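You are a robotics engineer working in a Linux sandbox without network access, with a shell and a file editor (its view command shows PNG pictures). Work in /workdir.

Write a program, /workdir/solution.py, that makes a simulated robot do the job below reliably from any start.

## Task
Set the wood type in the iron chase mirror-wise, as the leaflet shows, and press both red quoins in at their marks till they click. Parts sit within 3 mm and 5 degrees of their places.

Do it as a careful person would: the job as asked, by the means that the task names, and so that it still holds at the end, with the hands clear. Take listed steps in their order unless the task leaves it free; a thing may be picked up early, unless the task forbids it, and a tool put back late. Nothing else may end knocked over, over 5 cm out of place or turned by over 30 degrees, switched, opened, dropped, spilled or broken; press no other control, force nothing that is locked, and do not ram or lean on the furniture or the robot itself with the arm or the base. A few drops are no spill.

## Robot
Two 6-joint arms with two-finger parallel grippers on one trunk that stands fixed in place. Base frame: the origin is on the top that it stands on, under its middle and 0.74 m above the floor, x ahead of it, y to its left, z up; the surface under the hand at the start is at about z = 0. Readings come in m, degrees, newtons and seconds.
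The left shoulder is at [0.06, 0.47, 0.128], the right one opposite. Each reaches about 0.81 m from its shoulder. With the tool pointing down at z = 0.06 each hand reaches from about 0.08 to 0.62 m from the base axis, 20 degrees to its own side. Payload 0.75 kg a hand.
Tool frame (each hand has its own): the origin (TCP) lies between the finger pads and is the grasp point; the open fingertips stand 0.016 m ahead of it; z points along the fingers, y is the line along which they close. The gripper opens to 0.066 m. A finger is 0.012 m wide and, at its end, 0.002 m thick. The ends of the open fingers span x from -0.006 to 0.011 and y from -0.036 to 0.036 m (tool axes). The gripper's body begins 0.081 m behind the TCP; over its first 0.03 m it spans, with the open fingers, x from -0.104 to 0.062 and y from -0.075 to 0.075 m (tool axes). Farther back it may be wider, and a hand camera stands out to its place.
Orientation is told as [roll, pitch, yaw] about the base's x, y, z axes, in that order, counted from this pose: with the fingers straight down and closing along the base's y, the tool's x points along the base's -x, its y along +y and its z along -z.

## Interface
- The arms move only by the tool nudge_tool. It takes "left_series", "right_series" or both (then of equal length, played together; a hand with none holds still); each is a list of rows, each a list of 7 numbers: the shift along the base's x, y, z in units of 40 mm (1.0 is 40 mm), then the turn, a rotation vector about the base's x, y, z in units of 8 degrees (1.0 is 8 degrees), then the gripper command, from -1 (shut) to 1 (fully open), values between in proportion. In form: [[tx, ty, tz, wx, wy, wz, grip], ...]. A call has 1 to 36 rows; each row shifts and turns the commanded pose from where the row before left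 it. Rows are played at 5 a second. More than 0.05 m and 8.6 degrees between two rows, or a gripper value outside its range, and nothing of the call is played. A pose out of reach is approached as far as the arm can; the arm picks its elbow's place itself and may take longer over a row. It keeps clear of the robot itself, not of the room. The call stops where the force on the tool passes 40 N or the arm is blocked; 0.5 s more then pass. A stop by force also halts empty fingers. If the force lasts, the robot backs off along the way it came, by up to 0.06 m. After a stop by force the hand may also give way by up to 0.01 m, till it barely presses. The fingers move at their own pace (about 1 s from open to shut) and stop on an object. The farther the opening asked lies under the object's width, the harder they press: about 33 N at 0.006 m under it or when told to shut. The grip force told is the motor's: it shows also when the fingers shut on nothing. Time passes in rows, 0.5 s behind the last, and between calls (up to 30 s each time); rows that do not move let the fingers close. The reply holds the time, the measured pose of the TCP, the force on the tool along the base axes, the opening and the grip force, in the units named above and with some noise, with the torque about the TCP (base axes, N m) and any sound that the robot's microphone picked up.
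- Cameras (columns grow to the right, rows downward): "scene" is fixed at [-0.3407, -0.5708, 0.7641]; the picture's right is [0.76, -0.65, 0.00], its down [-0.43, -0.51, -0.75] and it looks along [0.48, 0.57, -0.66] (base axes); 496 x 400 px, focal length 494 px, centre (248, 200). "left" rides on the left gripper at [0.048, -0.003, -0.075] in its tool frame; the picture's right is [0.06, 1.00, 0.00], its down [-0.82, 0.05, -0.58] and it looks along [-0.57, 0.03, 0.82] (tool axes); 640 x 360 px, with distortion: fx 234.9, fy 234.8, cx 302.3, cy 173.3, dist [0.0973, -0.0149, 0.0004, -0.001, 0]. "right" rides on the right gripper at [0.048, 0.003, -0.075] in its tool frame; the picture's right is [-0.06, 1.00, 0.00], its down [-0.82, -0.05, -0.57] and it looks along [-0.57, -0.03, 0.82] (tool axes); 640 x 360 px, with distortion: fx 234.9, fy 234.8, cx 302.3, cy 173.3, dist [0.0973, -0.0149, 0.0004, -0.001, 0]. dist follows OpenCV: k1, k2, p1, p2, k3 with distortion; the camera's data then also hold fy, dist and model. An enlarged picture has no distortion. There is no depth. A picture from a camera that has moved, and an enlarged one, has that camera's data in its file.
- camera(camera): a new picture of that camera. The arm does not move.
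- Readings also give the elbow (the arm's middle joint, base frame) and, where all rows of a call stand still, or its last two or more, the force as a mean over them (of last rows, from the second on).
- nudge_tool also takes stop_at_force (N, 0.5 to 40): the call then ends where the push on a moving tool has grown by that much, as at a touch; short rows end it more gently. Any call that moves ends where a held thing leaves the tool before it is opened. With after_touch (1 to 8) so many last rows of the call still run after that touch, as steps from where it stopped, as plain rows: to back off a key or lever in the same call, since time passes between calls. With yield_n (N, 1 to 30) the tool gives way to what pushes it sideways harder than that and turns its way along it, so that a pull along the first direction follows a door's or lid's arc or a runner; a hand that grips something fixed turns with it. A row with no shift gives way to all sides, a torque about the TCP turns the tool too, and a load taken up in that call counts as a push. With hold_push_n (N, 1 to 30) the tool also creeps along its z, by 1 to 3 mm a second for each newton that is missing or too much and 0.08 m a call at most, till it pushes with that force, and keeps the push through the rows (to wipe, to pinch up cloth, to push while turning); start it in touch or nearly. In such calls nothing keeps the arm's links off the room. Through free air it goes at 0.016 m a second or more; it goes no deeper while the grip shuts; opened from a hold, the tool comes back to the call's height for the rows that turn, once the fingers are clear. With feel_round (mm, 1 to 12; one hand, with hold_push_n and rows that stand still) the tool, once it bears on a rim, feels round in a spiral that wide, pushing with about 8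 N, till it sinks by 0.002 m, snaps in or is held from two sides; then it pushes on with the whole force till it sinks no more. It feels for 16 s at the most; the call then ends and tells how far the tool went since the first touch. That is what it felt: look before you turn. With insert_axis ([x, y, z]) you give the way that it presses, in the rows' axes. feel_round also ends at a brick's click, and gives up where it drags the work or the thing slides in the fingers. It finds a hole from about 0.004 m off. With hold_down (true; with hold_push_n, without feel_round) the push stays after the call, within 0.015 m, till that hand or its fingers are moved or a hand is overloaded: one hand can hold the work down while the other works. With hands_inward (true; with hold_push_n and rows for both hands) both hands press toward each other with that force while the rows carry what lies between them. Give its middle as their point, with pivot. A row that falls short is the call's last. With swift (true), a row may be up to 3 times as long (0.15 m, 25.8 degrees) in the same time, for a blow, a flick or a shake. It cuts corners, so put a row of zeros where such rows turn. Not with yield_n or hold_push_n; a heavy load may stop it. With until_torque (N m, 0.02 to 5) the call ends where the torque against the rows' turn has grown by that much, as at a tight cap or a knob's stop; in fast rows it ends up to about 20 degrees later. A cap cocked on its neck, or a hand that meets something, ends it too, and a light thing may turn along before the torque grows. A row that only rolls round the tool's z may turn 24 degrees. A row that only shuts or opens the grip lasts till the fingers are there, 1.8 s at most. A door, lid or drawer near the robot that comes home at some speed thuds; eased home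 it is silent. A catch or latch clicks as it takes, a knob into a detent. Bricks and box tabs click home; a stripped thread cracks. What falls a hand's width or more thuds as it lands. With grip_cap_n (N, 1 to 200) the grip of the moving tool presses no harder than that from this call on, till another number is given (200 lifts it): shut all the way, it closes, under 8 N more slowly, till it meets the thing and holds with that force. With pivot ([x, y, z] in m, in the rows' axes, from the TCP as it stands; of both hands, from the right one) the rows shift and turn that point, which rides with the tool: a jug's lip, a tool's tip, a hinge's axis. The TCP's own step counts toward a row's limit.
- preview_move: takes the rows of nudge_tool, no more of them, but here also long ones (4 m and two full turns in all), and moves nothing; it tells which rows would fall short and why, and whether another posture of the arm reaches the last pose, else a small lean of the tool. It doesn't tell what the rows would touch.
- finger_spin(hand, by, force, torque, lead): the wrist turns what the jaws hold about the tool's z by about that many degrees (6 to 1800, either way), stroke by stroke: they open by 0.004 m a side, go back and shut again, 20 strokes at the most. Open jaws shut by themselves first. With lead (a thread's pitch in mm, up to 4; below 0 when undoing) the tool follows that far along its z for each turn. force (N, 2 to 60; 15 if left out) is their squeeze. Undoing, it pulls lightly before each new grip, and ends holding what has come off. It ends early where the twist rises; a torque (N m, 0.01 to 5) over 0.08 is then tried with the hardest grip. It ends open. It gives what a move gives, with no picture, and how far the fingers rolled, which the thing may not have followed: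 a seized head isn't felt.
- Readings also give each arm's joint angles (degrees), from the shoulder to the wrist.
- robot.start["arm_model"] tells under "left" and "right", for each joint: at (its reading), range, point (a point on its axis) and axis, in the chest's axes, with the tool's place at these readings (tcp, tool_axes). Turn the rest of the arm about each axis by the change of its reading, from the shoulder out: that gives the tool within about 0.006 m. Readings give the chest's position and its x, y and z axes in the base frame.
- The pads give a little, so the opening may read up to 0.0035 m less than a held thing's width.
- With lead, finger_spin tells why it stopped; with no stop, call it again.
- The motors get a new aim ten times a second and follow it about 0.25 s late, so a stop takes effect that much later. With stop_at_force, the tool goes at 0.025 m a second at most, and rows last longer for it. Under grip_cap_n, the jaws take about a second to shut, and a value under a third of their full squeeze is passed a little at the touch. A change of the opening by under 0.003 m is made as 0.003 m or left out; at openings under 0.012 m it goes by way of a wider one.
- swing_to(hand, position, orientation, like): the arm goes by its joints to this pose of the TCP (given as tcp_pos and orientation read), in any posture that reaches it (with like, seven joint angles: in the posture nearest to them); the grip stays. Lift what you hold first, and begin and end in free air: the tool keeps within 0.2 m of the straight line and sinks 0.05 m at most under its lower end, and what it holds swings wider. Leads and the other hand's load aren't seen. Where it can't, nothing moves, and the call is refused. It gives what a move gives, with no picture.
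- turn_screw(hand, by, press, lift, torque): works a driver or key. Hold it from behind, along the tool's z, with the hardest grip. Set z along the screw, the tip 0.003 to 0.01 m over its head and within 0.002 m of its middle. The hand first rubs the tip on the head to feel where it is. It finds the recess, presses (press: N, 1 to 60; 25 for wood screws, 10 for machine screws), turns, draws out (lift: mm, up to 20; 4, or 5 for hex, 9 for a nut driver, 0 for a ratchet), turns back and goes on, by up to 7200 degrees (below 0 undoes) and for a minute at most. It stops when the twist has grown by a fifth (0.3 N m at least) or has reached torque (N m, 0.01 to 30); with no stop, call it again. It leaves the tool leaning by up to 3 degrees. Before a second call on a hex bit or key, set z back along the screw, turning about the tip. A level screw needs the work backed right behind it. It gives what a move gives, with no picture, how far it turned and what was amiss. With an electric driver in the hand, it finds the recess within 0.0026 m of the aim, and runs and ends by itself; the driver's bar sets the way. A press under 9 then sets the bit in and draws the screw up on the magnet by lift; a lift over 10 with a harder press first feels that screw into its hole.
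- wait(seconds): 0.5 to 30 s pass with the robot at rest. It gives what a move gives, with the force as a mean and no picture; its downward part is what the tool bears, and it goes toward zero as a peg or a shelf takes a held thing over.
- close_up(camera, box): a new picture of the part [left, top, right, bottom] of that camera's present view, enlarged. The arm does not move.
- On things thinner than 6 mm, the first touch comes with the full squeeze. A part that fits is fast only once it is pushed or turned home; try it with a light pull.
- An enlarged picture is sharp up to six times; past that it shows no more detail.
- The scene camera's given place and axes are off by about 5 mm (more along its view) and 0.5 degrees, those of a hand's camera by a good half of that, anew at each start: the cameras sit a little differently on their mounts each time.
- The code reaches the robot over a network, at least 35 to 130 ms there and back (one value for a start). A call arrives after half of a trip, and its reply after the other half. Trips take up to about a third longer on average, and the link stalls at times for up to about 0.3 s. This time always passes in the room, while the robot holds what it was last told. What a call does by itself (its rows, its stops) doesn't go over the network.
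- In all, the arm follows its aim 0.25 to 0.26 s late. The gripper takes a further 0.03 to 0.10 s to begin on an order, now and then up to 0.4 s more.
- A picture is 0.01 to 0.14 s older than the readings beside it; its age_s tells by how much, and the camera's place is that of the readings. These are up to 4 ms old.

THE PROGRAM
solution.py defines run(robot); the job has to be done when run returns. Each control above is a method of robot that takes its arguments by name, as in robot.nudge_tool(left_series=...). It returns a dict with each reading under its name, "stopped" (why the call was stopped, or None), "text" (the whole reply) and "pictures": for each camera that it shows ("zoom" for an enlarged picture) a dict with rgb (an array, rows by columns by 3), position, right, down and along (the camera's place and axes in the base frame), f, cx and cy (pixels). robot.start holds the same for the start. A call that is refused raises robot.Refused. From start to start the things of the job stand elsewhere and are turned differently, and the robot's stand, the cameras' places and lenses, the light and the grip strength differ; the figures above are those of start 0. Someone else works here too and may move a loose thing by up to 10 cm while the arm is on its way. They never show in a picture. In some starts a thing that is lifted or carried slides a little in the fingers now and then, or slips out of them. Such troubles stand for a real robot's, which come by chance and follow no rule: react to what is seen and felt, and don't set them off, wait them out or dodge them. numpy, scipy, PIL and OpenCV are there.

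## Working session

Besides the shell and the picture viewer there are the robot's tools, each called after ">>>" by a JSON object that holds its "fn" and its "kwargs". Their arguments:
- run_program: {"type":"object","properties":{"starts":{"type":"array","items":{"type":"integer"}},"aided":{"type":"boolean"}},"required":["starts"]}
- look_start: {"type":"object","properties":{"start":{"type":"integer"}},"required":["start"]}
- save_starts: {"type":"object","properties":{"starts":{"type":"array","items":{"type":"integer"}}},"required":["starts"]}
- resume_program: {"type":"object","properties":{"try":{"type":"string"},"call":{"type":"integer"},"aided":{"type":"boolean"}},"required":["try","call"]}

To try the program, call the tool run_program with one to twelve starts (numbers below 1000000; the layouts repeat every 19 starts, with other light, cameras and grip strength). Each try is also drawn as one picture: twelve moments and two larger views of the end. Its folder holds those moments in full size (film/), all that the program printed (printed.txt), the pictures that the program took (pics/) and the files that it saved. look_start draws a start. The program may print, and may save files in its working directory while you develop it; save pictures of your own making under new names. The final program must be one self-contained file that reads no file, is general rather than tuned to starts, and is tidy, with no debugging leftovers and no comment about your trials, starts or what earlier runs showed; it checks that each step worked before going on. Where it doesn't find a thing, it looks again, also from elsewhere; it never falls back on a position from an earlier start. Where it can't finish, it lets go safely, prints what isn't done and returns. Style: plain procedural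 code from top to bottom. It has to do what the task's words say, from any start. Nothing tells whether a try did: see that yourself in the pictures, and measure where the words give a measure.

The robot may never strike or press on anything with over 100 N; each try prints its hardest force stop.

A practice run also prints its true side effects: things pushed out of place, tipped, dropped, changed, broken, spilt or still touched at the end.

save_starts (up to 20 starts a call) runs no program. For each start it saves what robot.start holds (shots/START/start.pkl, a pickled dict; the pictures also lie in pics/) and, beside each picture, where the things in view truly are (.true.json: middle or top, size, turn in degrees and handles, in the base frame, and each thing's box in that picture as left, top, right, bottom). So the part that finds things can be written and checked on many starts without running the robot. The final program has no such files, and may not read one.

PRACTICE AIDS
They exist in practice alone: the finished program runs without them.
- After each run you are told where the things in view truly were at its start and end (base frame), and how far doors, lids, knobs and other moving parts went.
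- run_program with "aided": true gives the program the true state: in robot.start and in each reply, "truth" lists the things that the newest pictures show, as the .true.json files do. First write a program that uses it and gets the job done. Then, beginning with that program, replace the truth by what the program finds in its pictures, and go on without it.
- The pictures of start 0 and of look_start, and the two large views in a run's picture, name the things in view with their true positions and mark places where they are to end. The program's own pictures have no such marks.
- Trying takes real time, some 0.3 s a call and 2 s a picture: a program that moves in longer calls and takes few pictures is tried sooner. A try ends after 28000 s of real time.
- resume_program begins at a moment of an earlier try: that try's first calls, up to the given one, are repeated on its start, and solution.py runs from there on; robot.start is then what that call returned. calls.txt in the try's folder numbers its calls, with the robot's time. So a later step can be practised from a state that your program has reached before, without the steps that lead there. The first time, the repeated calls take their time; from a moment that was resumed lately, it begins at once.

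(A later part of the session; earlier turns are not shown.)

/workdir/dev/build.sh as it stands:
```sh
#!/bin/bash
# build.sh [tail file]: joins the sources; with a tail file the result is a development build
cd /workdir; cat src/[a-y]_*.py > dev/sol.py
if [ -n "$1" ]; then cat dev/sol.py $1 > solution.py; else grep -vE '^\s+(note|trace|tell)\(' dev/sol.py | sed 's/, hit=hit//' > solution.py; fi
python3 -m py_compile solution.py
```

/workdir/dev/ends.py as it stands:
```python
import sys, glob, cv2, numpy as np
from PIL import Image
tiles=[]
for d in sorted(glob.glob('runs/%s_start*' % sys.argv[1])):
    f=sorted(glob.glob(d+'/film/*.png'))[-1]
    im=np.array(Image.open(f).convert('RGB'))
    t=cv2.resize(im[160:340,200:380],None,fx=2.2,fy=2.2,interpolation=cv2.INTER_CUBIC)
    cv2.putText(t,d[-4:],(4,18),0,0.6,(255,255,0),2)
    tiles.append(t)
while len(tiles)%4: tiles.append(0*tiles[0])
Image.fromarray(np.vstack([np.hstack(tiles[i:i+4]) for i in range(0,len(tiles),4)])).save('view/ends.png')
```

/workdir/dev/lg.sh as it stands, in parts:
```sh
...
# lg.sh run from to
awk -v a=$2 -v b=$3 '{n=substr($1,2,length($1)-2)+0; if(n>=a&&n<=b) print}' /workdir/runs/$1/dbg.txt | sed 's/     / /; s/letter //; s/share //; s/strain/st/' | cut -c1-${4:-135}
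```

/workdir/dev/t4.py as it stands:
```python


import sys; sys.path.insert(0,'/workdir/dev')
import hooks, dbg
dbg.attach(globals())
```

```bash
cd /workdir; for s in 6013 6014 6015 6016 6017 6018; do echo == $s; grep -E "RIM|seat|push |place th|Trouble" runs/050_start$s/dbg.txt | sed 's/     / /; s/share //; s/strain/st/' | grep -vE "Trouble: the (letter|wide)" | awk '/RIM/{c=9} c-->0' | cut -c1-110; done; python3 dev/ends.py 050
```

```text
== 6013
[291] !! RIM thin reglet -5
[307] place thin reglet 0.89 n 475 st 1.3 | -5.3 -0.1 -0.1 0.3 -0.3 -90.1
[307] seat -5.3 -0.0 0.0 -0.0 -0.0 -90.1
[313] push 1.2 0.3 1.5 -0.0 0.2 -0.2
[318] place thin reglet 0.72 n 500 st 1.2 | 14.6 -0.4 -0.0 0.4 -0.1 -90.0
[318] seat 14.6 0.0 0.0 -0.0 -0.0 -90.0
[561] push 1.3 -0.2 0.7 0.1 -0.0 -0.1
[567] push 1.2 0.6 0.6 0.0 -0.0 0.1
[572] push 1.2 0.5 1.0 0.1 -0.1 0.0
[606] !! RIM thick reglet -19
[617] place thick reglet 0.65 n 529 st 2.9 | -44.4 0.2 0.3 -0.4 -0.4 -89.3
[617] seat -44.1 -26.0 0.0 0.0 0.0 -89.3
[623] push 3.4 0.3 3.0 -0.0 -0.2 0.2
[628] place thick reglet 0.76 n 487 st 2.0 | -45.2 0.1 -0.1 0.3 -0.4 -89.5
[628] seat -45.2 -0.0 0.0 0.0 0.0 -89.5
[634] push 1.0 -0.3 0.0 -0.1 -0.0 -0.3
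[639] place thick reglet 0.88 n 574 st 6.0 | -38.9 -0.2 0.5 0.6 -0.5 -90.0
[639] seat -38.9 0.0 0.0 0.0 0.0 -90.0
== 6014
[308] !! RIM thin reglet -18
[319] place thin reglet 0.77 n 519 st 2.4 | -1.6 -0.1 0.3 -0.3 -0.3 -89.3
[319] seat -1.3 -23.0 0.0 0.0 0.0 -89.3
[326] push 1.9 -0.2 1.7 -0.2 -0.2 0.1
[331] place thin reglet 0.63 n 336 st 0.4 | -3.0 0.3 0.1 -0.0 0.0 -90.0
[331] seat -3.0 -0.0 0.0 -0.0 -0.0 -90.0
[338] push 0.1 -0.5 -1.1 0.0 -0.0 -0.0
[344] place thin reglet 0.76 n 564 st 3.8 | 14.0 0.2 -0.0 0.7 -0.5 -90.0
[344] seat 14.0 -0.0 0.0 0.0 0.0 -90.0
[598] !! RIM thick reglet -3
[610] place thick reglet 0.78 n 533 st 2.5 | -42.8 -0.0 0.3 -0.4 -0.3 -90.4
[610] seat -42.9 -10.0 0.0 -0.0 -0.0 -90.4
[617] push 5.0 0.2 3.9 -0.2 -0.8 0.2
[623] place thick reglet 0.84 n 402 st 2.0 | -42.3 0.2 -0.2 -0.2 0.4 -89.8
[623] seat -42.3 -0.0 0.0 0.0 0.0 -89.8
[629] push -0.1 -0.2 0.4 -0.1 -0.0 -0.1
[634] place thick reglet 0.88 n 522 st 1.5 | -38.4 0.2 0.2 0.2 -0.4 -90.1
[634] seat -38.4 0.0 0.0 -0.0 -0.0 -90.1
== 6015
[375] !! RIM thin reglet -12
[387] place thin reglet 0.78 n 521 st 2.0 | -1.9 -0.0 0.2 -0.4 -0.2 -89.5
[387] seat -1.7 -15.0 0.0 0.0 0.0 -89.5
[393] push 2.0 0.6 1.5 -0.1 -0.2 -0.1
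[398] place thin reglet 0.79 n 256 st 0.7 | -2.6 0.1 -0.1 0.2 0.2 -89.9
[398] seat -2.6 -0.0 0.0 0.0 0.0 -89.9
[404] push -0.8 -0.1 0.7 -0.4 0.2 0.1
[409] place thin reglet 0.76 n 564 st 0.6 | 14.7 -0.4 -0.0 0.3 -0.1 -90.0
[409] seat 14.7 -0.0 0.0 0.0 0.0 -90.0
[661] !! RIM thick reglet -11
[674] place thick reglet 0.71 n 529 st 5.4 | -42.2 -0.0 0.4 -0.7 -0.5 -89.5
[674] seat -42.0 -19.0 0.0 0.0 0.0 -89.5
[681] push 3.8 -0.9 1.9 -0.2 -0.2 -0.1
[686] place thick reglet 0.77 n 402 st 1.5 | -43.3 0.4 -0.3 -0.3 0.2 -89.8
[686] seat -43.3 0.0 0.0 0.0 0.0 -89.8
[692] push -0.7 0.1 0.8 -0.0 0.3 -0.2
[697] place thick reglet 0.87 n 574 st 1.4 | -38.3 0.1 0.2 0.3 -0.2 -89.9
[697] seat -38.3 -0.0 0.0 0.0 0.0 -89.9
== 6016
[326] !! RIM thin reglet -5
[343] place thin reglet 0.79 n 564 st 3.9 | -0.9 0.0 0.2 -0.2 -0.5 -89.9
[343] seat -0.8 -11.0 0.0 0.0 0.0 -89.9
[349] push 0.4 -0.7 -0.1 -0.4 0.1 -0.1
[354] place thin reglet 0.82 n 251 st 1.1 | -1.2 0.3 -0.1 0.2 0.2 -89.9
[354] seat -1.2 -0.0 0.0 0.0 0.0 -89.9
[361] push 1.5 0.4 0.6 0.0 -0.0 -0.1
[366] place thin reglet 0.74 n 491 st 5.6 | 14.7 -0.2 -0.2 0.5 -0.5 -90.0
[366] seat 14.7 -0.0 0.0 0.0 0.0 -90.0
[617] !! RIM thick reglet -5
[631] place thick reglet 0.74 n 568 st 6.3 | -42.7 0.1 0.3 -0.4 -0.7 -90.0
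[631] seat -42.7 -11.0 0.0 -0.0 -0.0 -90.0
[637] push 2.2 -0.6 1.9 -0.4 -0.4 0.3
[642] place thick reglet 0.77 n 402 st 1.4 | -43.4 0.3 -0.3 -0.3 0.3 -90.0
[642] seat -43.4 0.0 0.0 -0.0 -0.0 -90.0
[648] push 1.3 1.3 1.9 0.2 0.1 -0.0
[653] place thick reglet 0.86 n 574 st 2.2 | -38.4 0.2 0.2 0.4 -0.4 -89.9
[653] seat -38.4 0.0 0.0 0.0 0.0 -89.9
== 6017
[269] !! RIM thin reglet -12
[282] place thin reglet 0.78 n 534 st 1.7 | -2.3 0.1 0.2 -0.3 -0.3 -89.4
[282] seat -2.2 -17.0 0.0 0.0 0.0 -89.4
[288] push 3.1 2.4 1.8 0.1 -0.5 0.1
[293] place thin reglet 0.80 n 285 st 0.7 | -3.2 0.3 0.3 -0.0 -0.1 -89.9
[293] seat -3.2 0.0 0.0 0.0 0.0 -89.9
[300] push -0.3 0.2 1.0 -0.1 0.0 -0.2
[306] place thin reglet 0.76 n 564 st 1.5 | 14.4 0.3 0.0 0.4 -0.3 -90.0
[306] seat 14.4 0.0 0.0 0.0 0.0 -90.0
[530] !! RIM thick reglet 9
[542] place thick reglet 0.70 n 503 st 5.1 | -43.3 1.4 0.2 0.8 0.4 -90.8
[542] seat -43.1 12.0 0.0 -0.0 -0.0 -90.8
[549] push 4.8 -0.5 3.0 0.2 -0.5 -0.3
[555] place thick reglet 0.76 n 503 st 6.1 | -44.3 -0.1 0.0 0.5 -0.7 -90.2
[555] seat -44.3 0.0 0.0 -0.0 -0.0 -90.2
[561] push -1.5 0.2 1.0 0.3 -0.0 -0.0
[566] place thick reglet 0.84 n 574 st 5.5 | -38.5 0.1 0.4 0.7 -0.6 -90.2
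[566] seat -38.5 0.0 0.0 -0.0 -0.0 -90.2
== 6018
[275] !! RIM thin reglet -10
[289] place thin reglet 0.68 n 558 st 5.2 | -3.0 -0.1 0.5 0.2 -0.8 -89.6
[289] seat -2.9 -14.0 0.0 0.0 0.0 -89.6
[295] push 3.6 0.9 2.8 -0.1 -0.7 -0.1
[300] place thin reglet 0.93 n 270 st 0.6 | -3.9 0.2 0.1 0.1 0.1 -90.0
[300] seat -3.9 0.0 0.0 0.0 0.0 -90.0
[307] push 0.6 2.1 0.1 0.1 -0.3 0.1
[313] place thin reglet 0.68 n 445 st 9.9 | 14.3 0.3 -0.0 1.2 -0.7 -90.0
[313] seat 14.3 -0.0 0.0 -0.0 -0.0 -90.0
[620] !! RIM thick reglet -12
[632] place thick reglet 0.74 n 501 st 4.7 | -42.9 0.2 0.0 -0.4 -0.5 -89.8
[632] seat -42.9 -18.0 0.0 0.0 0.0 -89.8
[639] push 3.6 0.1 3.7 -0.3 -0.6 -0.1
[645] place thick reglet 0.86 n 394 st 0.9 | -56.1 0.0 -0.2 -0.3 -0.1 -90.1
[645] seat -56.1 0.0 0.0 -0.0 -0.0 -90.1
[651] push 1.1 -0.3 0.1 0.1 -0.2 -0.1
[656] place thick reglet 0.87 n 574 st 3.3 | -38.4 0.3 0.2 0.4 -0.4 -90.1
[656] seat -38.4 0.0 0.0 -0.0 -0.0 -90.1
```

View /workdir/view/ends.png

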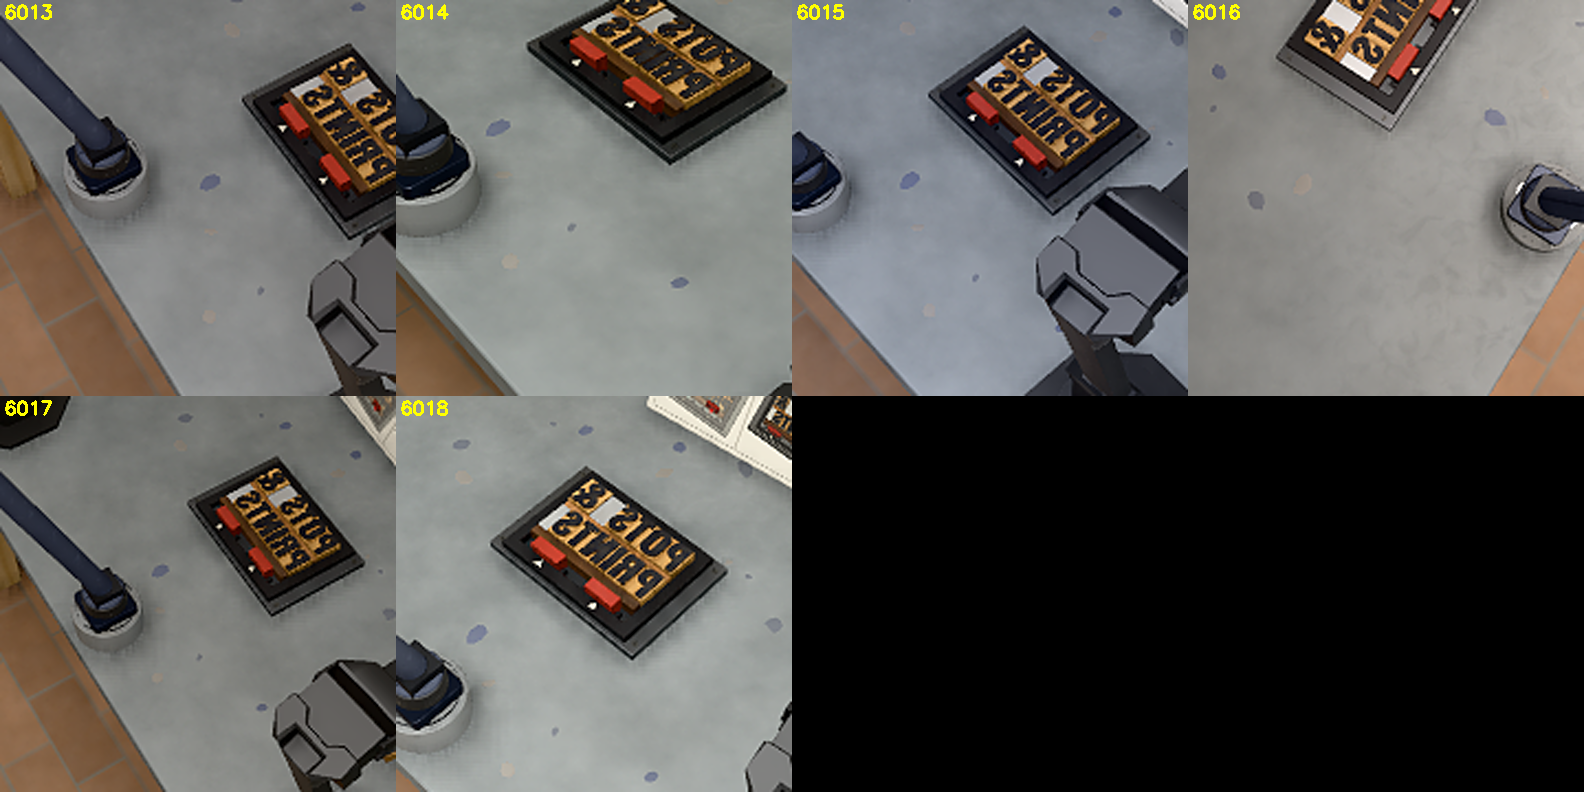

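```bash
cd /workdir; rm -rf src_v9; cp -r src src_v9; dev/build.sh dev/t4.py; awk 'length>120' dev/sol.py | head
```

```text
(no output)
```

>>> {"fn": "run_program", "kwargs": {"starts": [6010,6019,6020,6021,6022,6023,6024,6025,6026,6027,6028,6030]}}

```text
start 6010: the program ran to its end; ended at 1307 s after 674 calls; force stops 0; side effects: none; picture: runs/051_start6010/film.png
truly, at the start (base frame, m): letter p block middle [0.458, -0.266, 0.012], turned -179.0 degrees; letter o block middle [0.176, 0.303, 0.012], turned -3.0 degrees; letter t block middle [0.252, -0.237, 0.012], turned -179.0 degrees; letter s block middle [0.446, 0.303, 0.012], turned 95.0 degrees; wide spacer middle [0.413, 0.37, 0.008], turned -107.0 degrees; ampersand block middle [0.069, -0.199, 0.012], turned -66.0 degrees; thin reglet middle [0.428, 0.182, 0.008], turned 63.0 degrees; letter p block middle [0.109, -0.092, 0.012], turned 138.0 degrees; letter r block middle [0.451, -0.346, 0.012], turned -142.0 degrees; letter i block middle [0.365, 0.298, 0.012], turned 78.0 degrees; letter n block middle [0.165, -0.266, 0.012], turned 104.0 degrees; letter t block middle [0.096, 0.257, 0.012], turned 26.0 degrees; letter s block middle [0.163, -0.175, 0.012], turned 61.0 degrees; narrow spacer middle [0.319, 0.369, 0.008], turned -131.0 degrees; thick reglet middle [0.338, -0.294, 0.008], turned -76.0 degrees; wedge quoin middle [0.433, -0.048, 0.008], turned -132.0 degrees
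truly, at the end (base frame, m): letter p block middle [0.325, -0.122, 0.024], turned -90.0 degrees; letter o block middle [0.325, -0.092, 0.024], turned 90.0 degrees; letter t block middle [0.325, -0.064, 0.024], turned -90.0 degrees; letter s block middle [0.274, 0.007, 0.024], turned -90.0 degrees; wide spacer middle [0.325, -0.012, 0.02], turned -90.0 degrees; ampersand block middle [0.325, 0.018, 0.024], turned -90.0 degrees; thin reglet middle [0.3, -0.05, 0.02], turned 90.0 degrees; letter p block middle [0.274, -0.122, 0.024], turned -90.0 degrees; letter r block middle [0.274, -0.093, 0.024], turned -90.0 degrees; letter i block middle [0.274, -0.072, 0.024], turned 90.0 degrees; letter n block middle [0.274, -0.048, 0.024], turned -90.0 degrees; letter t block middle [0.274, -0.019, 0.024], turned -90.0 degrees; letter s block middle [0.325, -0.038, 0.024], turned -90.0 degrees; narrow spacer middle [0.274, 0.028, 0.02], turned 90.0 degrees; thick reglet middle [0.247, -0.05, 0.02], turned 90.0 degrees; wedge quoin middle [0.232, -0.005, 0.023], turned -90.0 degrees
[674] The forme is set, and both quoins have clicked home.

start 6019: the program ran to its end; ended at 1393 s after 772 calls; force stops 0; side effects: none; picture: runs/051_start6019/film.png
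truly, at the start (base frame, m): letter p block middle [0.071, -0.18, 0.012], turned 129.0 degrees; letter o block middle [0.351, 0.273, 0.012], turned 78.0 degrees; letter t block middle [0.381, -0.367, 0.012], turned 39.0 degrees; letter s block middle [0.057, 0.093, 0.012], turned -63.0 degrees; wide spacer middle [0.003, -0.107, 0.008], turned -127.0 degrees; ampersand block middle [0.293, -0.364, 0.012], turned 18.0 degrees; thin reglet middle [0.221, 0.157, 0.008], turned -1.0 degrees; letter p block middle [0.23, 0.279, 0.012], turned -24.0 degrees; letter r block middle [0.136, -0.355, 0.012], turned -78.0 degrees; letter i block middle [0.167, 0.091, 0.012], turned -21.0 degrees; letter n block middle [0.418, -0.506, 0.012], turned -56.0 degrees; letter t block middle [0.125, 0.249, 0.012], turned -114.0 degrees; letter s block middle [0.362, -0.304, 0.012], turned -78.0 degrees; narrow spacer middle [0.198, 0.21, 0.008], turned -57.0 degrees; thick reglet middle [0.37, -0.433, 0.008], turned 3.0 degrees; wedge quoin middle [0.404, -0.067, 0.008], turned -47.0 degrees
truly, at the end (base frame, m): letter p block middle [0.275, -0.222, 0.024], turned -90.0 degrees; letter o block middle [0.275, -0.192, 0.024], turned 90.0 degrees; letter t block middle [0.275, -0.164, 0.024], turned -90.0 degrees; letter s block middle [0.224, -0.093, 0.024], turned -90.0 degrees; wide spacer middle [0.275, -0.112, 0.02], turned 90.0 degrees; ampersand block middle [0.275, -0.082, 0.024], turned -90.0 degrees; thin reglet middle [0.25, -0.15, 0.02], turned 90.0 degrees; letter p block middle [0.224, -0.222, 0.024], turned -90.0 degrees; letter r block middle [0.224, -0.193, 0.024], turned -90.0 degrees; letter i block middle [0.224, -0.171, 0.024], turned -90.0 degrees;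 letter n block middle [0.224, -0.148, 0.024], turned -90.0 degrees; letter t block middle [0.224, -0.119, 0.024], turned -90.0 degrees; letter s block middle [0.275, -0.138, 0.024], turned -90.0 degrees; narrow spacer middle [0.224, -0.072, 0.02], turned -90.0 degrees; thick reglet middle [0.197, -0.15, 0.02], turned 90.0 degrees; wedge quoin middle [0.182, -0.105, 0.023], turned 90.0 degrees
[398] Trouble: the letter T is not where it was
[464] Trouble: the letter N lies otherwise than thought
[772] The forme is set, and both quoins have clicked home.

start 6020: the program ran to its end; ended at 1457 s after 758 calls; force stops 0; side effects: none; picture: runs/051_start6020/film.png
truly, at the start (base frame, m): letter p block middle [0.13, -0.197, 0.012], turned 88.0 degrees; letter o block middle [0.122, 0.1, 0.012], turned -49.0 degrees; letter t block middle [0.115, -0.305, 0.012], turned -69.0 degrees; letter s block middle [0.098, 0.327, 0.012], turned 110.0 degrees; wide spacer middle [0.447, 0.375, 0.008], turned 76.0 degrees; ampersand block middle [0.117, 0.196, 0.012], turned 128.0 degrees; thin reglet middle [0.292, 0.524, 0.008], turned 142.0 degrees; letter p block middle [0.455, 0.303, 0.012], turned 20.0 degrees; letter r block middle [0.409, -0.06, 0.012], turned -22.0 degrees; letter i block middle [0.318, -0.045, 0.012], turned -8.0 degrees; letter n block middle [0.117, -0.091, 0.012], turned 133.0 degrees; letter t block middle [0.334, 0.377, 0.012], turned 86.0 degrees; letter s block middle [0.216, -0.092, 0.012], turned -120.0 degrees; narrow spacer middle [0.298, 0.292, 0.008], turned -112.0 degrees; thick reglet middle [0.314, -0.167, 0.008], turned 70.0 degrees; wedge quoin middle [0.422, 0.229, 0.008], turned -176.0 degrees
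truly, at the end (base frame, m): letter p block middle [0.325, 0.028, 0.024], turned -90.0 degrees; letter o block middle [0.325, 0.057, 0.024], turned 90.0 degrees; letter t block middle [0.274, 0.131, 0.024], turned -90.0 degrees; letter s block middle [0.274, 0.156, 0.024], turned -90.0 degrees; wide spacer middle [0.325, 0.137, 0.02], turned 90.0 degrees; ampersand block middle [0.325, 0.168, 0.024], turned -90.0 degrees; thin reglet middle [0.3, 0.1, 0.02], turned -90.0 degrees; letter p block middle [0.274, 0.028, 0.024], turned -90.0 degrees; letter r block middle [0.274, 0.057, 0.024], turned -90.0 degrees; letter i block middle [0.274, 0.078, 0.024], turned -90.0 degrees; letter n block middle [0.274, 0.102, 0.024], turned -90.0 degrees; letter t block middle [0.325, 0.085, 0.024], turned -90.0 degrees; letter s block middle [0.325, 0.111, 0.024], turned -90.0 degrees; narrow spacer middle [0.274, 0.178, 0.02], turned 90.0 degrees; thick reglet middle [0.247, 0.1, 0.02], turned 90.0 degrees; wedge quoin middle [0.232, 0.145, 0.023], turned -90.0 degrees
[423] Trouble: the letter N lies otherwise than thought
[758] The forme is set, and both quoins have clicked home.

start 6021: the program ran to its end; ended at 1196 s after 637 calls; force stops 0; side effects: none; picture: runs/051_start6021/film.png
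truly, at the start (base frame, m): letter p block middle [0.362, -0.17, 0.012], turned 151.0 degrees; letter o block middle [0.29, 0.303, 0.012], turned -13.0 degrees; letter t block middle [0.069, 0.125, 0.012], turned 49.0 degrees; letter s block middle [0.414, 0.401, 0.012], turned 37.0 degrees; wide spacer middle [0.311, 0.219, 0.008], turned 139.0 degrees; ampersand block middle [0.429, -0.205, 0.012], turned 170.0 degrees; thin reglet middle [0.172, 0.23, 0.008], turned 7.0 degrees; letter p block middle [0.193, 0.448, 0.012], turned -27.0 degrees; letter r block middle [0.274, -0.209, 0.012], turned 33.0 degrees; letter i block middle [0.122, 0.017, 0.012], turned -172.0 degrees; letter n block middle [0.292, -0.135, 0.012], turned -123.0 degrees; letter t block middle [0.186, 0.348, 0.012], turned -167.0 degrees; letter s block middle [0.08, -0.05, 0.012], turned -120.0 degrees; narrow spacer middle [0.043, 0.243, 0.008], turned -97.0 degrees; thick reglet middle [0.435, -0.033, 0.008], turned -93.0 degrees; wedge quoin middle [0.388, 0.072, 0.011], turned -105.0 degrees
truly, at the end (base frame, m): letter p block middle [0.275, -0.022, 0.024], turned -90.0 degrees; letter o block middle [0.275, 0.008, 0.024], turned -90.0 degrees; letter t block middle [0.275, 0.036, 0.024], turned -90.0 degrees; letter s block middle [0.224, 0.107, 0.024], turned -90.0 degrees; wide spacer middle [0.275, 0.087, 0.02], turned 90.0 degrees; ampersand block middle [0.275, 0.118, 0.024], turned -90.0 degrees; thin reglet middle [0.25, 0.05, 0.02], turned 90.0 degrees; letter p block middle [0.224, -0.022, 0.024], turned -90.0 degrees; letter r block middle [0.224, 0.006, 0.024], turned -90.0 degrees; letter i block middle [0.224, 0.029, 0.024], turned 90.0 degrees; letter n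 block middle [0.224, 0.052, 0.024], turned -90.0 degrees; letter t block middle [0.224, 0.081, 0.024], turned -90.0 degrees; letter s block middle [0.275, 0.061, 0.024], turned -90.0 degrees; narrow spacer middle [0.224, 0.128, 0.02], turned -90.0 degrees; thick reglet middle [0.197, 0.05, 0.02], turned -90.0 degrees; wedge quoin middle [0.182, 0.095, 0.023], turned 90.0 degrees
[637] The forme is set, and both quoins have clicked home.

start 6022: the program ran to its end; ended at 1353 s after 724 calls; force stops 0; side effects: none; picture: runs/051_start6022/film.png
truly, at the start (base frame, m): letter p block middle [0.46, -0.183, 0.012], turned 90.0 degrees; letter o block middle [0.209, 0.149, 0.012], turned 21.0 degrees; letter t block middle [0.18, -0.2, 0.012], turned -58.0 degrees; letter s block middle [0.344, 0.21, 0.012], turned 120.0 degrees; wide spacer middle [0.335, 0.352, 0.008], turned 84.0 degrees; ampersand block middle [0.249, -0.208, 0.012], turned -13.0 degrees; thin reglet middle [0.103, 0.03, 0.008], turned 70.0 degrees; letter i block middle [0.407, 0.013, 0.012], turned 24.0 degrees; letter n block middle [0.422, -0.333, 0.012], turned -103.0 degrees; letter t block middle [0.266, 0.298, 0.012], turned 133.0 degrees; letter s block middle [0.08, -0.093, 0.012], turned -104.0 degrees; narrow spacer middle [0.221, 0.207, 0.008], turned 62.0 degrees; thick reglet middle [0.379, -0.207, 0.008], turned 79.0 degrees; wedge quoin middle [0.435, 0.138, 0.008], turned -106.0 degrees; wedge quoin middle [0.45, -0.073, 0.008], turned 113.0 degrees; letter k block middle [0.308, -0.384, 0.012], turned -87.0 degrees
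truly, at the end (base frame, m): letter p block middle [0.325, -0.072, 0.024], turned -90.0 degrees; letter o block middle [0.325, -0.043, 0.024], turned 90.0 degrees; letter t block middle [0.325, -0.015, 0.024], turned -90.0 degrees; letter s block middle [0.325, 0.011, 0.024], turned -90.0 degrees; wide spacer middle [0.325, 0.037, 0.02], turned 90.0 degrees; ampersand block middle [0.325, 0.068, 0.024], turned -90.0 degrees; thin reglet middle [0.3, 0.0, 0.02], turned 90.0 degrees; letter p block middle [0.274, -0.072, 0.024], turned -90.0 degrees; letter r block middle [0.274, -0.044, 0.024], turned -90.0 degrees; letter i block middle [0.274, -0.022, 0.024], turned -90.0 degrees; letter n block middle [0.274, 0.002, 0.024], turned -90.0 degrees; letter t block middle [0.274, 0.031, 0.024], turned -90.0 degrees; letter s block middle [0.274, 0.057, 0.024], turned -90.0 degrees; narrow spacer middle [0.274, 0.078, 0.02], turned -90.0 degrees; thick reglet middle [0.247, 0.0, 0.02], turned -90.0 degrees; wedge quoin middle [0.232, 0.045, 0.023], turned 90.0 degrees
[724] The forme is set, and both quoins have clicked home.

start 6023: the program ran to its end; ended at 1331 s after 684 calls; force stops 0; side effects: none; picture: runs/051_start6023/film.png
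truly, at the start (base frame, m): letter p block middle [0.109, -0.023, 0.012], turned 157.0 degrees; letter o block middle [0.318, 0.181, 0.012], turned 28.0 degrees; letter t block middle [0.366, -0.162, 0.012], turned 69.0 degrees; letter s block middle [0.446, 0.377, 0.012], turned -167.0 degrees; wide spacer middle [0.424, 0.047, 0.008], turned -162.0 degrees; ampersand block middle [0.289, -0.214, 0.012], turned 163.0 degrees; thin reglet middle [0.266, 0.317, 0.008], turned 141.0 degrees; letter p block middle [0.014, 0.31, 0.012], turned 65.0 degrees; letter r block middle [0.504, -0.312, 0.012], turned 177.0 degrees; letter i block middle [0.159, 0.295, 0.012], turned -111.0 degrees; letter n block middle [0.158, -0.152, 0.012], turned -13.0 degrees; letter t block middle [0.097, 0.174, 0.012], turned 144.0 degrees; letter s block middle [0.326, -0.283, 0.012], turned 133.0 degrees; narrow spacer middle [0.147, 0.074, 0.008], turned 179.0 degrees; thick reglet middle [0.056, -0.241, 0.008], turned -98.0 degrees; wedge quoin middle [0.386, 0.152, 0.008], turned -175.0 degrees
truly, at the end (base frame, m): letter p block middle [0.325, -0.072, 0.024], turned -90.0 degrees; letter o block middle [0.325, -0.042, 0.024], turned 90.0 degrees; letter t block middle [0.325, -0.014, 0.024], turned -90.0 degrees; letter s block middle [0.274, 0.057, 0.024], turned -90.0 degrees; wide spacer middle [0.325, 0.038, 0.02], turned -90.0 degrees; ampersand block middle [0.325, 0.068, 0.024], turned -90.0 degrees; thin reglet middle [0.3, 0.0, 0.02], turned 90.0 degrees; letter p block middle [0.274, -0.072, 0.024], turned -90.0 degrees; letter r block middle [0.274, -0.043, 0.024], turned -90.0 degrees; letter i block middle [0.274, -0.021, 0.024], turned -90.0 degrees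; letter n block middle [0.274, 0.002, 0.024], turned -90.0 degrees; letter t block middle [0.274, 0.031, 0.024], turned -90.0 degrees; letter s block middle [0.325, 0.011, 0.024], turned -90.0 degrees; narrow spacer middle [0.274, 0.078, 0.02], turned -90.0 degrees; thick reglet middle [0.247, 0.0, 0.02], turned -90.0 degrees; wedge quoin middle [0.232, 0.045, 0.023], turned 90.0 degrees
[397] Trouble: the letter I is not where it was
[684] The forme is set, and both quoins have clicked home.

start 6024: the program ran to its end; ended at 1261 s after 669 calls; force stops 0; side effects: none; picture: runs/051_start6024/film.png
truly, at the start (base frame, m): letter p block middle [0.139, -0.233, 0.012], turned -25.0 degrees; letter o block middle [0.191, 0.216, 0.012], turned 89.0 degrees; letter t block middle [0.452, -0.183, 0.012], turned 75.0 degrees; letter s block middle [0.035, 0.294, 0.012], turned -61.0 degrees; wide spacer middle [0.335, 0.281, 0.008], turned 119.0 degrees; ampersand block middle [0.174, -0.119, 0.012], turned 169.0 degrees; thin reglet middle [0.402, 0.249, 0.008], turned 90.0 degrees; letter p block middle [0.305, 0.2, 0.012], turned -90.0 degrees; letter r block middle [0.148, 0.0, 0.012], turned 123.0 degrees; letter i block middle [0.273, 0.293, 0.012], turned -33.0 degrees; letter n block middle [0.454, -0.032, 0.012], turned 158.0 degrees; letter t block middle [0.048, 0.107, 0.012], turned 30.0 degrees; narrow spacer middle [0.082, 0.216, 0.008], turned -137.0 degrees; thick reglet middle [0.416, -0.308, 0.008], turned 169.0 degrees; wedge quoin middle [0.43, 0.099, 0.008], turned -100.0 degrees; wedge quoin middle [0.448, -0.107, 0.008], turned 113.0 degrees
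truly, at the end (base frame, m): letter p block middle [0.325, -0.072, 0.024], turned -90.0 degrees; letter o block middle [0.325, -0.042, 0.024], turned 90.0 degrees; letter t block middle [0.325, -0.014, 0.024], turned -90.0 degrees; letter s block middle [0.274, 0.057, 0.024], turned -90.0 degrees; wide spacer middle [0.325, 0.037, 0.02], turned 90.0 degrees; ampersand block middle [0.325, 0.068, 0.024], turned -90.0 degrees; thin reglet middle [0.3, 0.0, 0.02], turned -90.0 degrees; letter p block middle [0.274, -0.072, 0.024], turned -90.0 degrees; letter r block middle [0.274, -0.043, 0.024], turned -90.0 degrees; letter i block middle [0.274, -0.021, 0.024], turned -90.0 degrees; letter n block middle [0.274, 0.002, 0.024], turned -90.0 degrees; letter t block middle [0.274, 0.031, 0.024], turned -90.0 degrees; letter s block middle [0.325, 0.011, 0.024], turned -90.0 degrees; narrow spacer middle [0.274, 0.078, 0.02], turned -90.0 degrees; thick reglet middle [0.247, 0.0, 0.02], turned -90.0 degrees; wedge quoin middle [0.232, 0.045, 0.023], turned 90.0 degrees
[669] The forme is set, and both quoins have clicked home.

start 6025: the program ran to its end; ended at 1411 s after 735 calls; force stops 0; side effects: none; picture: runs/051_start6025/film.png
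truly, at the start (base frame, m): letter p block middle [0.448, -0.219, 0.012], turned 69.0 degrees; letter o block middle [0.323, 0.286, 0.012], turned 79.0 degrees; letter t block middle [0.093, -0.188, 0.012], turned -149.0 degrees; letter s block middle [0.175, 0.159, 0.012], turned -116.0 degrees; wide spacer middle [0.449, 0.076, 0.008], turned 168.0 degrees; ampersand block middle [0.479, -0.011, 0.012], turned -33.0 degrees; thin reglet middle [0.365, 0.193, 0.008], turned 39.0 degrees; letter p block middle [0.135, 0.297, 0.012], turned -143.0 degrees; letter r block middle [0.16, -0.331, 0.012], turned 9.0 degrees; letter i block middle [0.239, 0.253, 0.012], turned 145.0 degrees; letter n block middle [0.123, -0.01, 0.012], turned -165.0 degrees; letter t block middle [0.478, 0.175, 0.012], turned -30.0 degrees; letter s block middle [0.317, -0.298, 0.012], turned 150.0 degrees; narrow spacer middle [0.128, 0.097, 0.008], turned 71.0 degrees; thick reglet middle [0.378, -0.316, 0.008], turned -98.0 degrees; wedge quoin middle [0.413, -0.042, 0.008], turned 129.0 degrees
truly, at the end (base frame, m): letter p block middle [0.325, -0.072, 0.024], turned -90.0 degrees; letter o block middle [0.325, -0.042, 0.024], turned 90.0 degrees; letter t block middle [0.274, 0.031, 0.024], turned -90.0 degrees; letter s block middle [0.325, 0.011, 0.024], turned -90.0 degrees; wide spacer middle [0.325, 0.038, 0.02], turned -90.0 degrees; ampersand block middle [0.325, 0.068, 0.024], turned -90.0 degrees; thin reglet middle [0.3, 0.0, 0.02], turned 90.0 degrees; letter p block middle [0.274, -0.072, 0.024], turned -90.0 degrees; letter r block middle [0.274, -0.043, 0.024], turned -90.0 degrees; letter i block middle [0.274, -0.021, 0.024], turned 90.0 degrees; letter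 n block middle [0.274, 0.002, 0.024], turned -90.0 degrees; letter t block middle [0.325, -0.014, 0.024], turned -90.0 degrees; letter s block middle [0.274, 0.057, 0.024], turned -90.0 degrees; narrow spacer middle [0.274, 0.078, 0.02], turned 90.0 degrees; thick reglet middle [0.247, 0.0, 0.02], turned 90.0 degrees; wedge quoin middle [0.232, 0.045, 0.023], turned 90.0 degrees
[426] Trouble: something is in the way of the left hand
[735] The forme is set, and both quoins have clicked home.

start 6026: the program ran to its end; ended at 1303 s after 683 calls; force stops 0; side effects: none; picture: runs/051_start6026/film.png
truly, at the start (base frame, m): letter p block middle [0.402, 0.0, 0.012], turned -166.0 degrees; letter o block middle [0.256, -0.187, 0.012], turned 82.0 degrees; letter t block middle [0.029, -0.251, 0.012], turned 1.0 degrees; letter s block middle [0.258, 0.451, 0.012], turned -44.0 degrees; wide spacer middle [0.34, 0.256, 0.008], turned 25.0 degrees; ampersand block middle [0.467, -0.056, 0.012], turned 140.0 degrees; thin reglet middle [0.169, 0.196, 0.008], turned -144.0 degrees; letter p block middle [0.043, 0.31, 0.012], turned -30.0 degrees; letter r block middle [0.526, -0.254, 0.012], turned -118.0 degrees; letter i block middle [0.132, -0.018, 0.012], turned 99.0 degrees; letter n block middle [0.046, -0.161, 0.012], turned -177.0 degrees; letter t block middle [0.345, 0.19, 0.012], turned 0.0 degrees; letter s block middle [0.299, -0.292, 0.012], turned 43.0 degrees; narrow spacer middle [0.397, 0.294, 0.008], turned -141.0 degrees; thick reglet middle [0.383, -0.261, 0.008], turned 84.0 degrees; wedge quoin middle [0.438, 0.173, 0.008], turned 149.0 degrees
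truly, at the end (base frame, m): letter p block middle [0.325, -0.072, 0.024], turned -90.0 degrees; letter o block middle [0.325, -0.043, 0.024], turned 90.0 degrees; letter t block middle [0.274, 0.031, 0.024], turned -90.0 degrees; letter s block middle [0.274, 0.057, 0.024], turned -90.0 degrees; wide spacer middle [0.325, 0.037, 0.02], turned 90.0 degrees; ampersand block middle [0.325, 0.068, 0.024], turned -90.0 degrees; thin reglet middle [0.3, 0.0, 0.02], turned 90.0 degrees; letter p block middle [0.274, -0.072, 0.024], turned -90.0 degrees; letter r block middle [0.274, -0.043, 0.024], turned -90.0 degrees; letter i block middle [0.274, -0.021, 0.024], turned 90.0 degrees; letter n block middle [0.274, 0.002, 0.024], turned -90.0 degrees; letter t block middle [0.325, -0.015, 0.024], turned -90.0 degrees; letter s block middle [0.325, 0.011, 0.024], turned -90.0 degrees; narrow spacer middle [0.274, 0.078, 0.02], turned -90.0 degrees; thick reglet middle [0.247, 0.0, 0.02], turned -90.0 degrees; wedge quoin middle [0.232, 0.045, 0.023], turned 90.0 degrees
[387] Trouble: the letter N lies otherwise than thought
[683] The forme is set, and both quoins have clicked home.

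start 6027: the program ran to its end; ended at 1308 s after 699 calls; force stops 0; side effects: none; picture: runs/051_start6027/film.png
truly, at the start (base frame, m): letter p block middle [0.118, -0.015, 0.012], turned -54.0 degrees; letter o block middle [0.428, 0.399, 0.012], turned 123.0 degrees; letter t block middle [0.465, -0.147, 0.012], turned 57.0 degrees; letter s block middle [0.065, 0.125, 0.012], turned 108.0 degrees; wide spacer middle [0.46, 0.136, 0.008], turned -43.0 degrees; ampersand block middle [0.238, -0.27, 0.012], turned -114.0 degrees; thin reglet middle [0.281, 0.341, 0.008], turned 180.0 degrees; letter p block middle [0.26, 0.246, 0.012], turned 31.0 degrees; letter r block middle [0.464, -0.282, 0.012], turned -45.0 degrees; letter i block middle [0.392, 0.229, 0.012], turned 163.0 degrees; letter n block middle [0.27, -0.183, 0.012], turned -63.0 degrees; letter t block middle [0.316, 0.392, 0.012], turned -26.0 degrees; letter s block middle [0.161, -0.091, 0.012], turned 13.0 degrees; narrow spacer middle [0.136, 0.08, 0.008], turned -140.0 degrees; thick reglet middle [0.36, -0.262, 0.008], turned -83.0 degrees; wedge quoin middle [0.411, 0.053, 0.008], turned -64.0 degrees
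truly, at the end (base frame, m): letter p block middle [0.325, -0.072, 0.024], turned -90.0 degrees; letter o block middle [0.325, -0.042, 0.024], turned 90.0 degrees; letter t block middle [0.325, -0.014, 0.024], turned -90.0 degrees; letter s block middle [0.274, 0.057, 0.024], turned -90.0 degrees; wide spacer middle [0.325, 0.037, 0.02], turned -90.0 degrees; ampersand block middle [0.325, 0.068, 0.024], turned -90.0 degrees; thin reglet middle [0.3, 0.0, 0.02], turned -90.0 degrees; letter p block middle [0.274, -0.072, 0.024], turned -90.0 degrees; letter r block middle [0.274, -0.043, 0.024], turned -90.0 degrees; letter i block middle [0.274, -0.022, 0.024], turned 90.0 degrees; letter n block middle [0.274, 0.002, 0.024], turned -90.0 degrees; letter t block middle [0.274, 0.031, 0.024], turned -90.0 degrees; letter s block middle [0.325, 0.011, 0.024], turned -90.0 degrees; narrow spacer middle [0.274, 0.078, 0.02], turned 90.0 degrees; thick reglet middle [0.247, 0.0, 0.02], turned 90.0 degrees; wedge quoin middle [0.232, 0.045, 0.023], turned 90.0 degrees
[699] The forme is set, and both quoins have clicked home.

start 6028: the program ran to its end; ended at 1298 s after 694 calls; force stops 0; side effects: none; picture: runs/051_start6028/film.png
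truly, at the start (base frame, m): letter p block middle [0.223, -0.188, 0.012], turned 102.0 degrees; letter o block middle [0.253, 0.351, 0.012], turned 111.0 degrees; letter t block middle [0.368, -0.101, 0.012], turned -67.0 degrees; letter s block middle [0.061, 0.271, 0.012], turned 98.0 degrees; wide spacer middle [0.232, 0.272, 0.008], turned 72.0 degrees; ampersand block middle [0.418, 0.11, 0.012], turned -18.0 degrees; thin reglet middle [0.38, 0.316, 0.008], turned -93.0 degrees; letter p block middle [0.244, 0.536, 0.012], turned 77.0 degrees; letter r block middle [0.124, -0.024, 0.012], turned -13.0 degrees; letter i block middle [0.456, 0.244, 0.012], turned -125.0 degrees; letter n block middle [0.449, -0.059, 0.012], turned 56.0 degrees; letter t block middle [0.148, 0.115, 0.012], turned -70.0 degrees; letter s block middle [0.133, -0.175, 0.012], turned -33.0 degrees; thick reglet middle [0.458, -0.222, 0.008], turned 44.0 degrees; wedge quoin middle [0.455, 0.175, 0.008], turned -154.0 degrees; wedge quoin middle [0.394, 0.024, 0.008], turned -72.0 degrees
truly, at the end (base frame, m): letter p block middle [0.325, -0.022, 0.024], turned -90.0 degrees; letter o block middle [0.325, 0.008, 0.024], turned -90.0 degrees; letter t block middle [0.325, 0.036, 0.024], turned -90.0 degrees; letter s block middle [0.274, 0.107, 0.024], turned -90.0 degrees; wide spacer middle [0.325, 0.087, 0.02], turned 90.0 degrees; ampersand block middle [0.325, 0.118, 0.024], turned -90.0 degrees; thin reglet middle [0.3, 0.05, 0.02], turned 90.0 degrees; letter p block middle [0.274, -0.022, 0.024], turned -90.0 degrees; letter r block middle [0.274, 0.007, 0.024], turned -90.0 degrees; letter i block middle [0.274, 0.029, 0.024], turned 90.0 degrees; letter n block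 middle [0.274, 0.052, 0.024], turned -90.0 degrees; letter t block middle [0.274, 0.081, 0.024], turned -90.0 degrees; letter s block middle [0.325, 0.061, 0.024], turned -90.0 degrees; narrow spacer middle [0.274, 0.128, 0.02], turned 90.0 degrees; thick reglet middle [0.247, 0.05, 0.02], turned 90.0 degrees; wedge quoin middle [0.232, 0.005, 0.023], turned 90.0 degrees
[367] Trouble: the letter N is not where it was
[383] Trouble: the letter N lies otherwise than thought
[694] The forme is set, and both quoins have clicked home.

start 6030: the program ran to its end; ended at 1297 s after 757 calls; force stops 0; side effects: type quoin1 is still touched; picture: runs/051_start6030/film.png
truly, at the start (base frame, m): letter p block middle [0.06, -0.328, 0.012], turned -147.0 degrees; letter o block middle [0.33, 0.422, 0.012], turned 82.0 degrees; letter t block middle [0.085, -0.223, 0.012], turned 150.0 degrees; letter s block middle [0.336, 0.201, 0.012], turned -8.0 degrees; wide spacer middle [0.464, -0.028, 0.008], turned -72.0 degrees; ampersand block middle [0.122, -0.143, 0.012], turned 111.0 degrees; thin reglet middle [0.396, 0.339, 0.008], turned -92.0 degrees; letter p block middle [0.148, 0.372, 0.012], turned 16.0 degrees; letter r block middle [0.48, -0.199, 0.012], turned 143.0 degrees; letter i block middle [0.158, 0.014, 0.012], turned 3.0 degrees; letter n block middle [0.362, -0.237, 0.012], turned -4.0 degrees; letter t block middle [0.445, 0.237, 0.012], turned 148.0 degrees; letter s block middle [0.258, -0.256, 0.012], turned 171.0 degrees; narrow spacer middle [0.241, 0.247, 0.008], turned -70.0 degrees; thick reglet middle [0.36, -0.318, 0.008], turned -3.0 degrees; wedge quoin middle [0.494, 0.097, 0.008], turned 75.0 degrees
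truly, at the end (base frame, m): letter p block middle [0.325, -0.072, 0.024], turned -90.0 degrees; letter o block middle [0.325, -0.042, 0.024], turned -90.0 degrees; letter t block middle [0.274, 0.031, 0.024], turned -90.0 degrees; letter s block middle [0.325, 0.011, 0.024], turned -90.0 degrees; wide spacer middle [0.325, 0.038, 0.02], turned -90.0 degrees; ampersand block middle [0.325, 0.068, 0.024], turned -90.0 degrees; thin reglet middle [0.3, 0.0, 0.02], turned 90.0 degrees; letter p block middle [0.274, -0.072, 0.024], turned -90.0 degrees; letter r block middle [0.274, -0.043, 0.024], turned -90.0 degrees; letter i block middle [0.274, -0.021, 0.024], turned -90.0 degrees; letter n block middle [0.274, 0.002, 0.024], turned -90.0 degrees; letter t block middle [0.325, -0.014, 0.024], turned -90.0 degrees; letter s block middle [0.274, 0.057, 0.024], turned -90.0 degrees; narrow spacer middle [0.274, 0.078, 0.02], turned -90.0 degrees; thick reglet middle [0.247, 0.0, 0.02], turned 90.0 degrees; wedge quoin middle [0.494, 0.097, 0.008], turned 75.0 degrees
topped: out of reach
[716] Trouble: the right arm was stopped: out of reach
[717] Trouble: the right arm was stopped: out of reach
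[718] Trouble: the right arm was stopped: out of reach
[719] Trouble: the right arm was stopped: out of reach
[720] Trouble: the right arm was stopped: out of reach
[721] Trouble: the right arm was stopped: out of reach
[722] Trouble: the right arm was stopped: out of reach
[723] Trouble: the right arm was stopped: out of reach
[724] Trouble: the right arm was stopped: out of reach
[725] Trouble: the right arm was stopped: out of reach
[726] Trouble: the right arm was stopped: out of reach
[727] Trouble: the right arm was stopped: out of reach
[728] Trouble: the right arm was stopped: out of reach
[729] Trouble: the right arm was stopped: out of reach
[730] Trouble: the right arm was stopped: out of reach
[731] Trouble: the right arm was stopped: out of reach
[732] Trouble: the right arm was stopped: out of reach
[733] Trouble: the right arm was stopped: out of reach
[734] Trouble: the right arm was stopped: out of reach
[735] Trouble: the right arm was stopped: out of reach
[736] Trouble: the right arm was stopped: out of reach
[737] Trouble: the right arm was stopped: out of reach
[738] Trouble: the right arm was stopped: out of reach
[739] Trouble: the right arm was stopped: out of reach
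[740] Trouble: the right arm was stopped: out of reach
[741] Trouble: the right arm was stopped: out of reach
[742] Trouble: the right arm was stopped: out of reach
[743] Trouble: the right arm was stopped: out of reach
[744] Trouble: the right arm was stopped: out of reach
[745] Trouble: the right arm was stopped: out of reach
[746] Trouble: the right arm was stopped: out of reach
[747] Trouble: the right arm was stopped: out of reach
[748] Trouble: the right arm was stopped: out of reach
[749] Trouble: the right arm was stopped: out of reach
[750] Trouble: the right arm was stopped: out of reach
[751] Trouble: the right arm was stopped: out of reach
[752] Trouble: the right arm was stopped: out of reach
[753] Trouble: the right arm was stopped: out of reach
[754] Trouble: the right arm was stopped: out of reach
[755] Trouble: the right arm was stopped: out of reach
[756] Trouble: the right arm was stopped: out of reach
[757] Trouble: the right arm was stopped: out of reach
[757] Not done: the quoin is not in its place; the quoin is not in its place; 0 of the 2 quoins clicked home. The last trouble: the right arm was stopped: out of reach.
```

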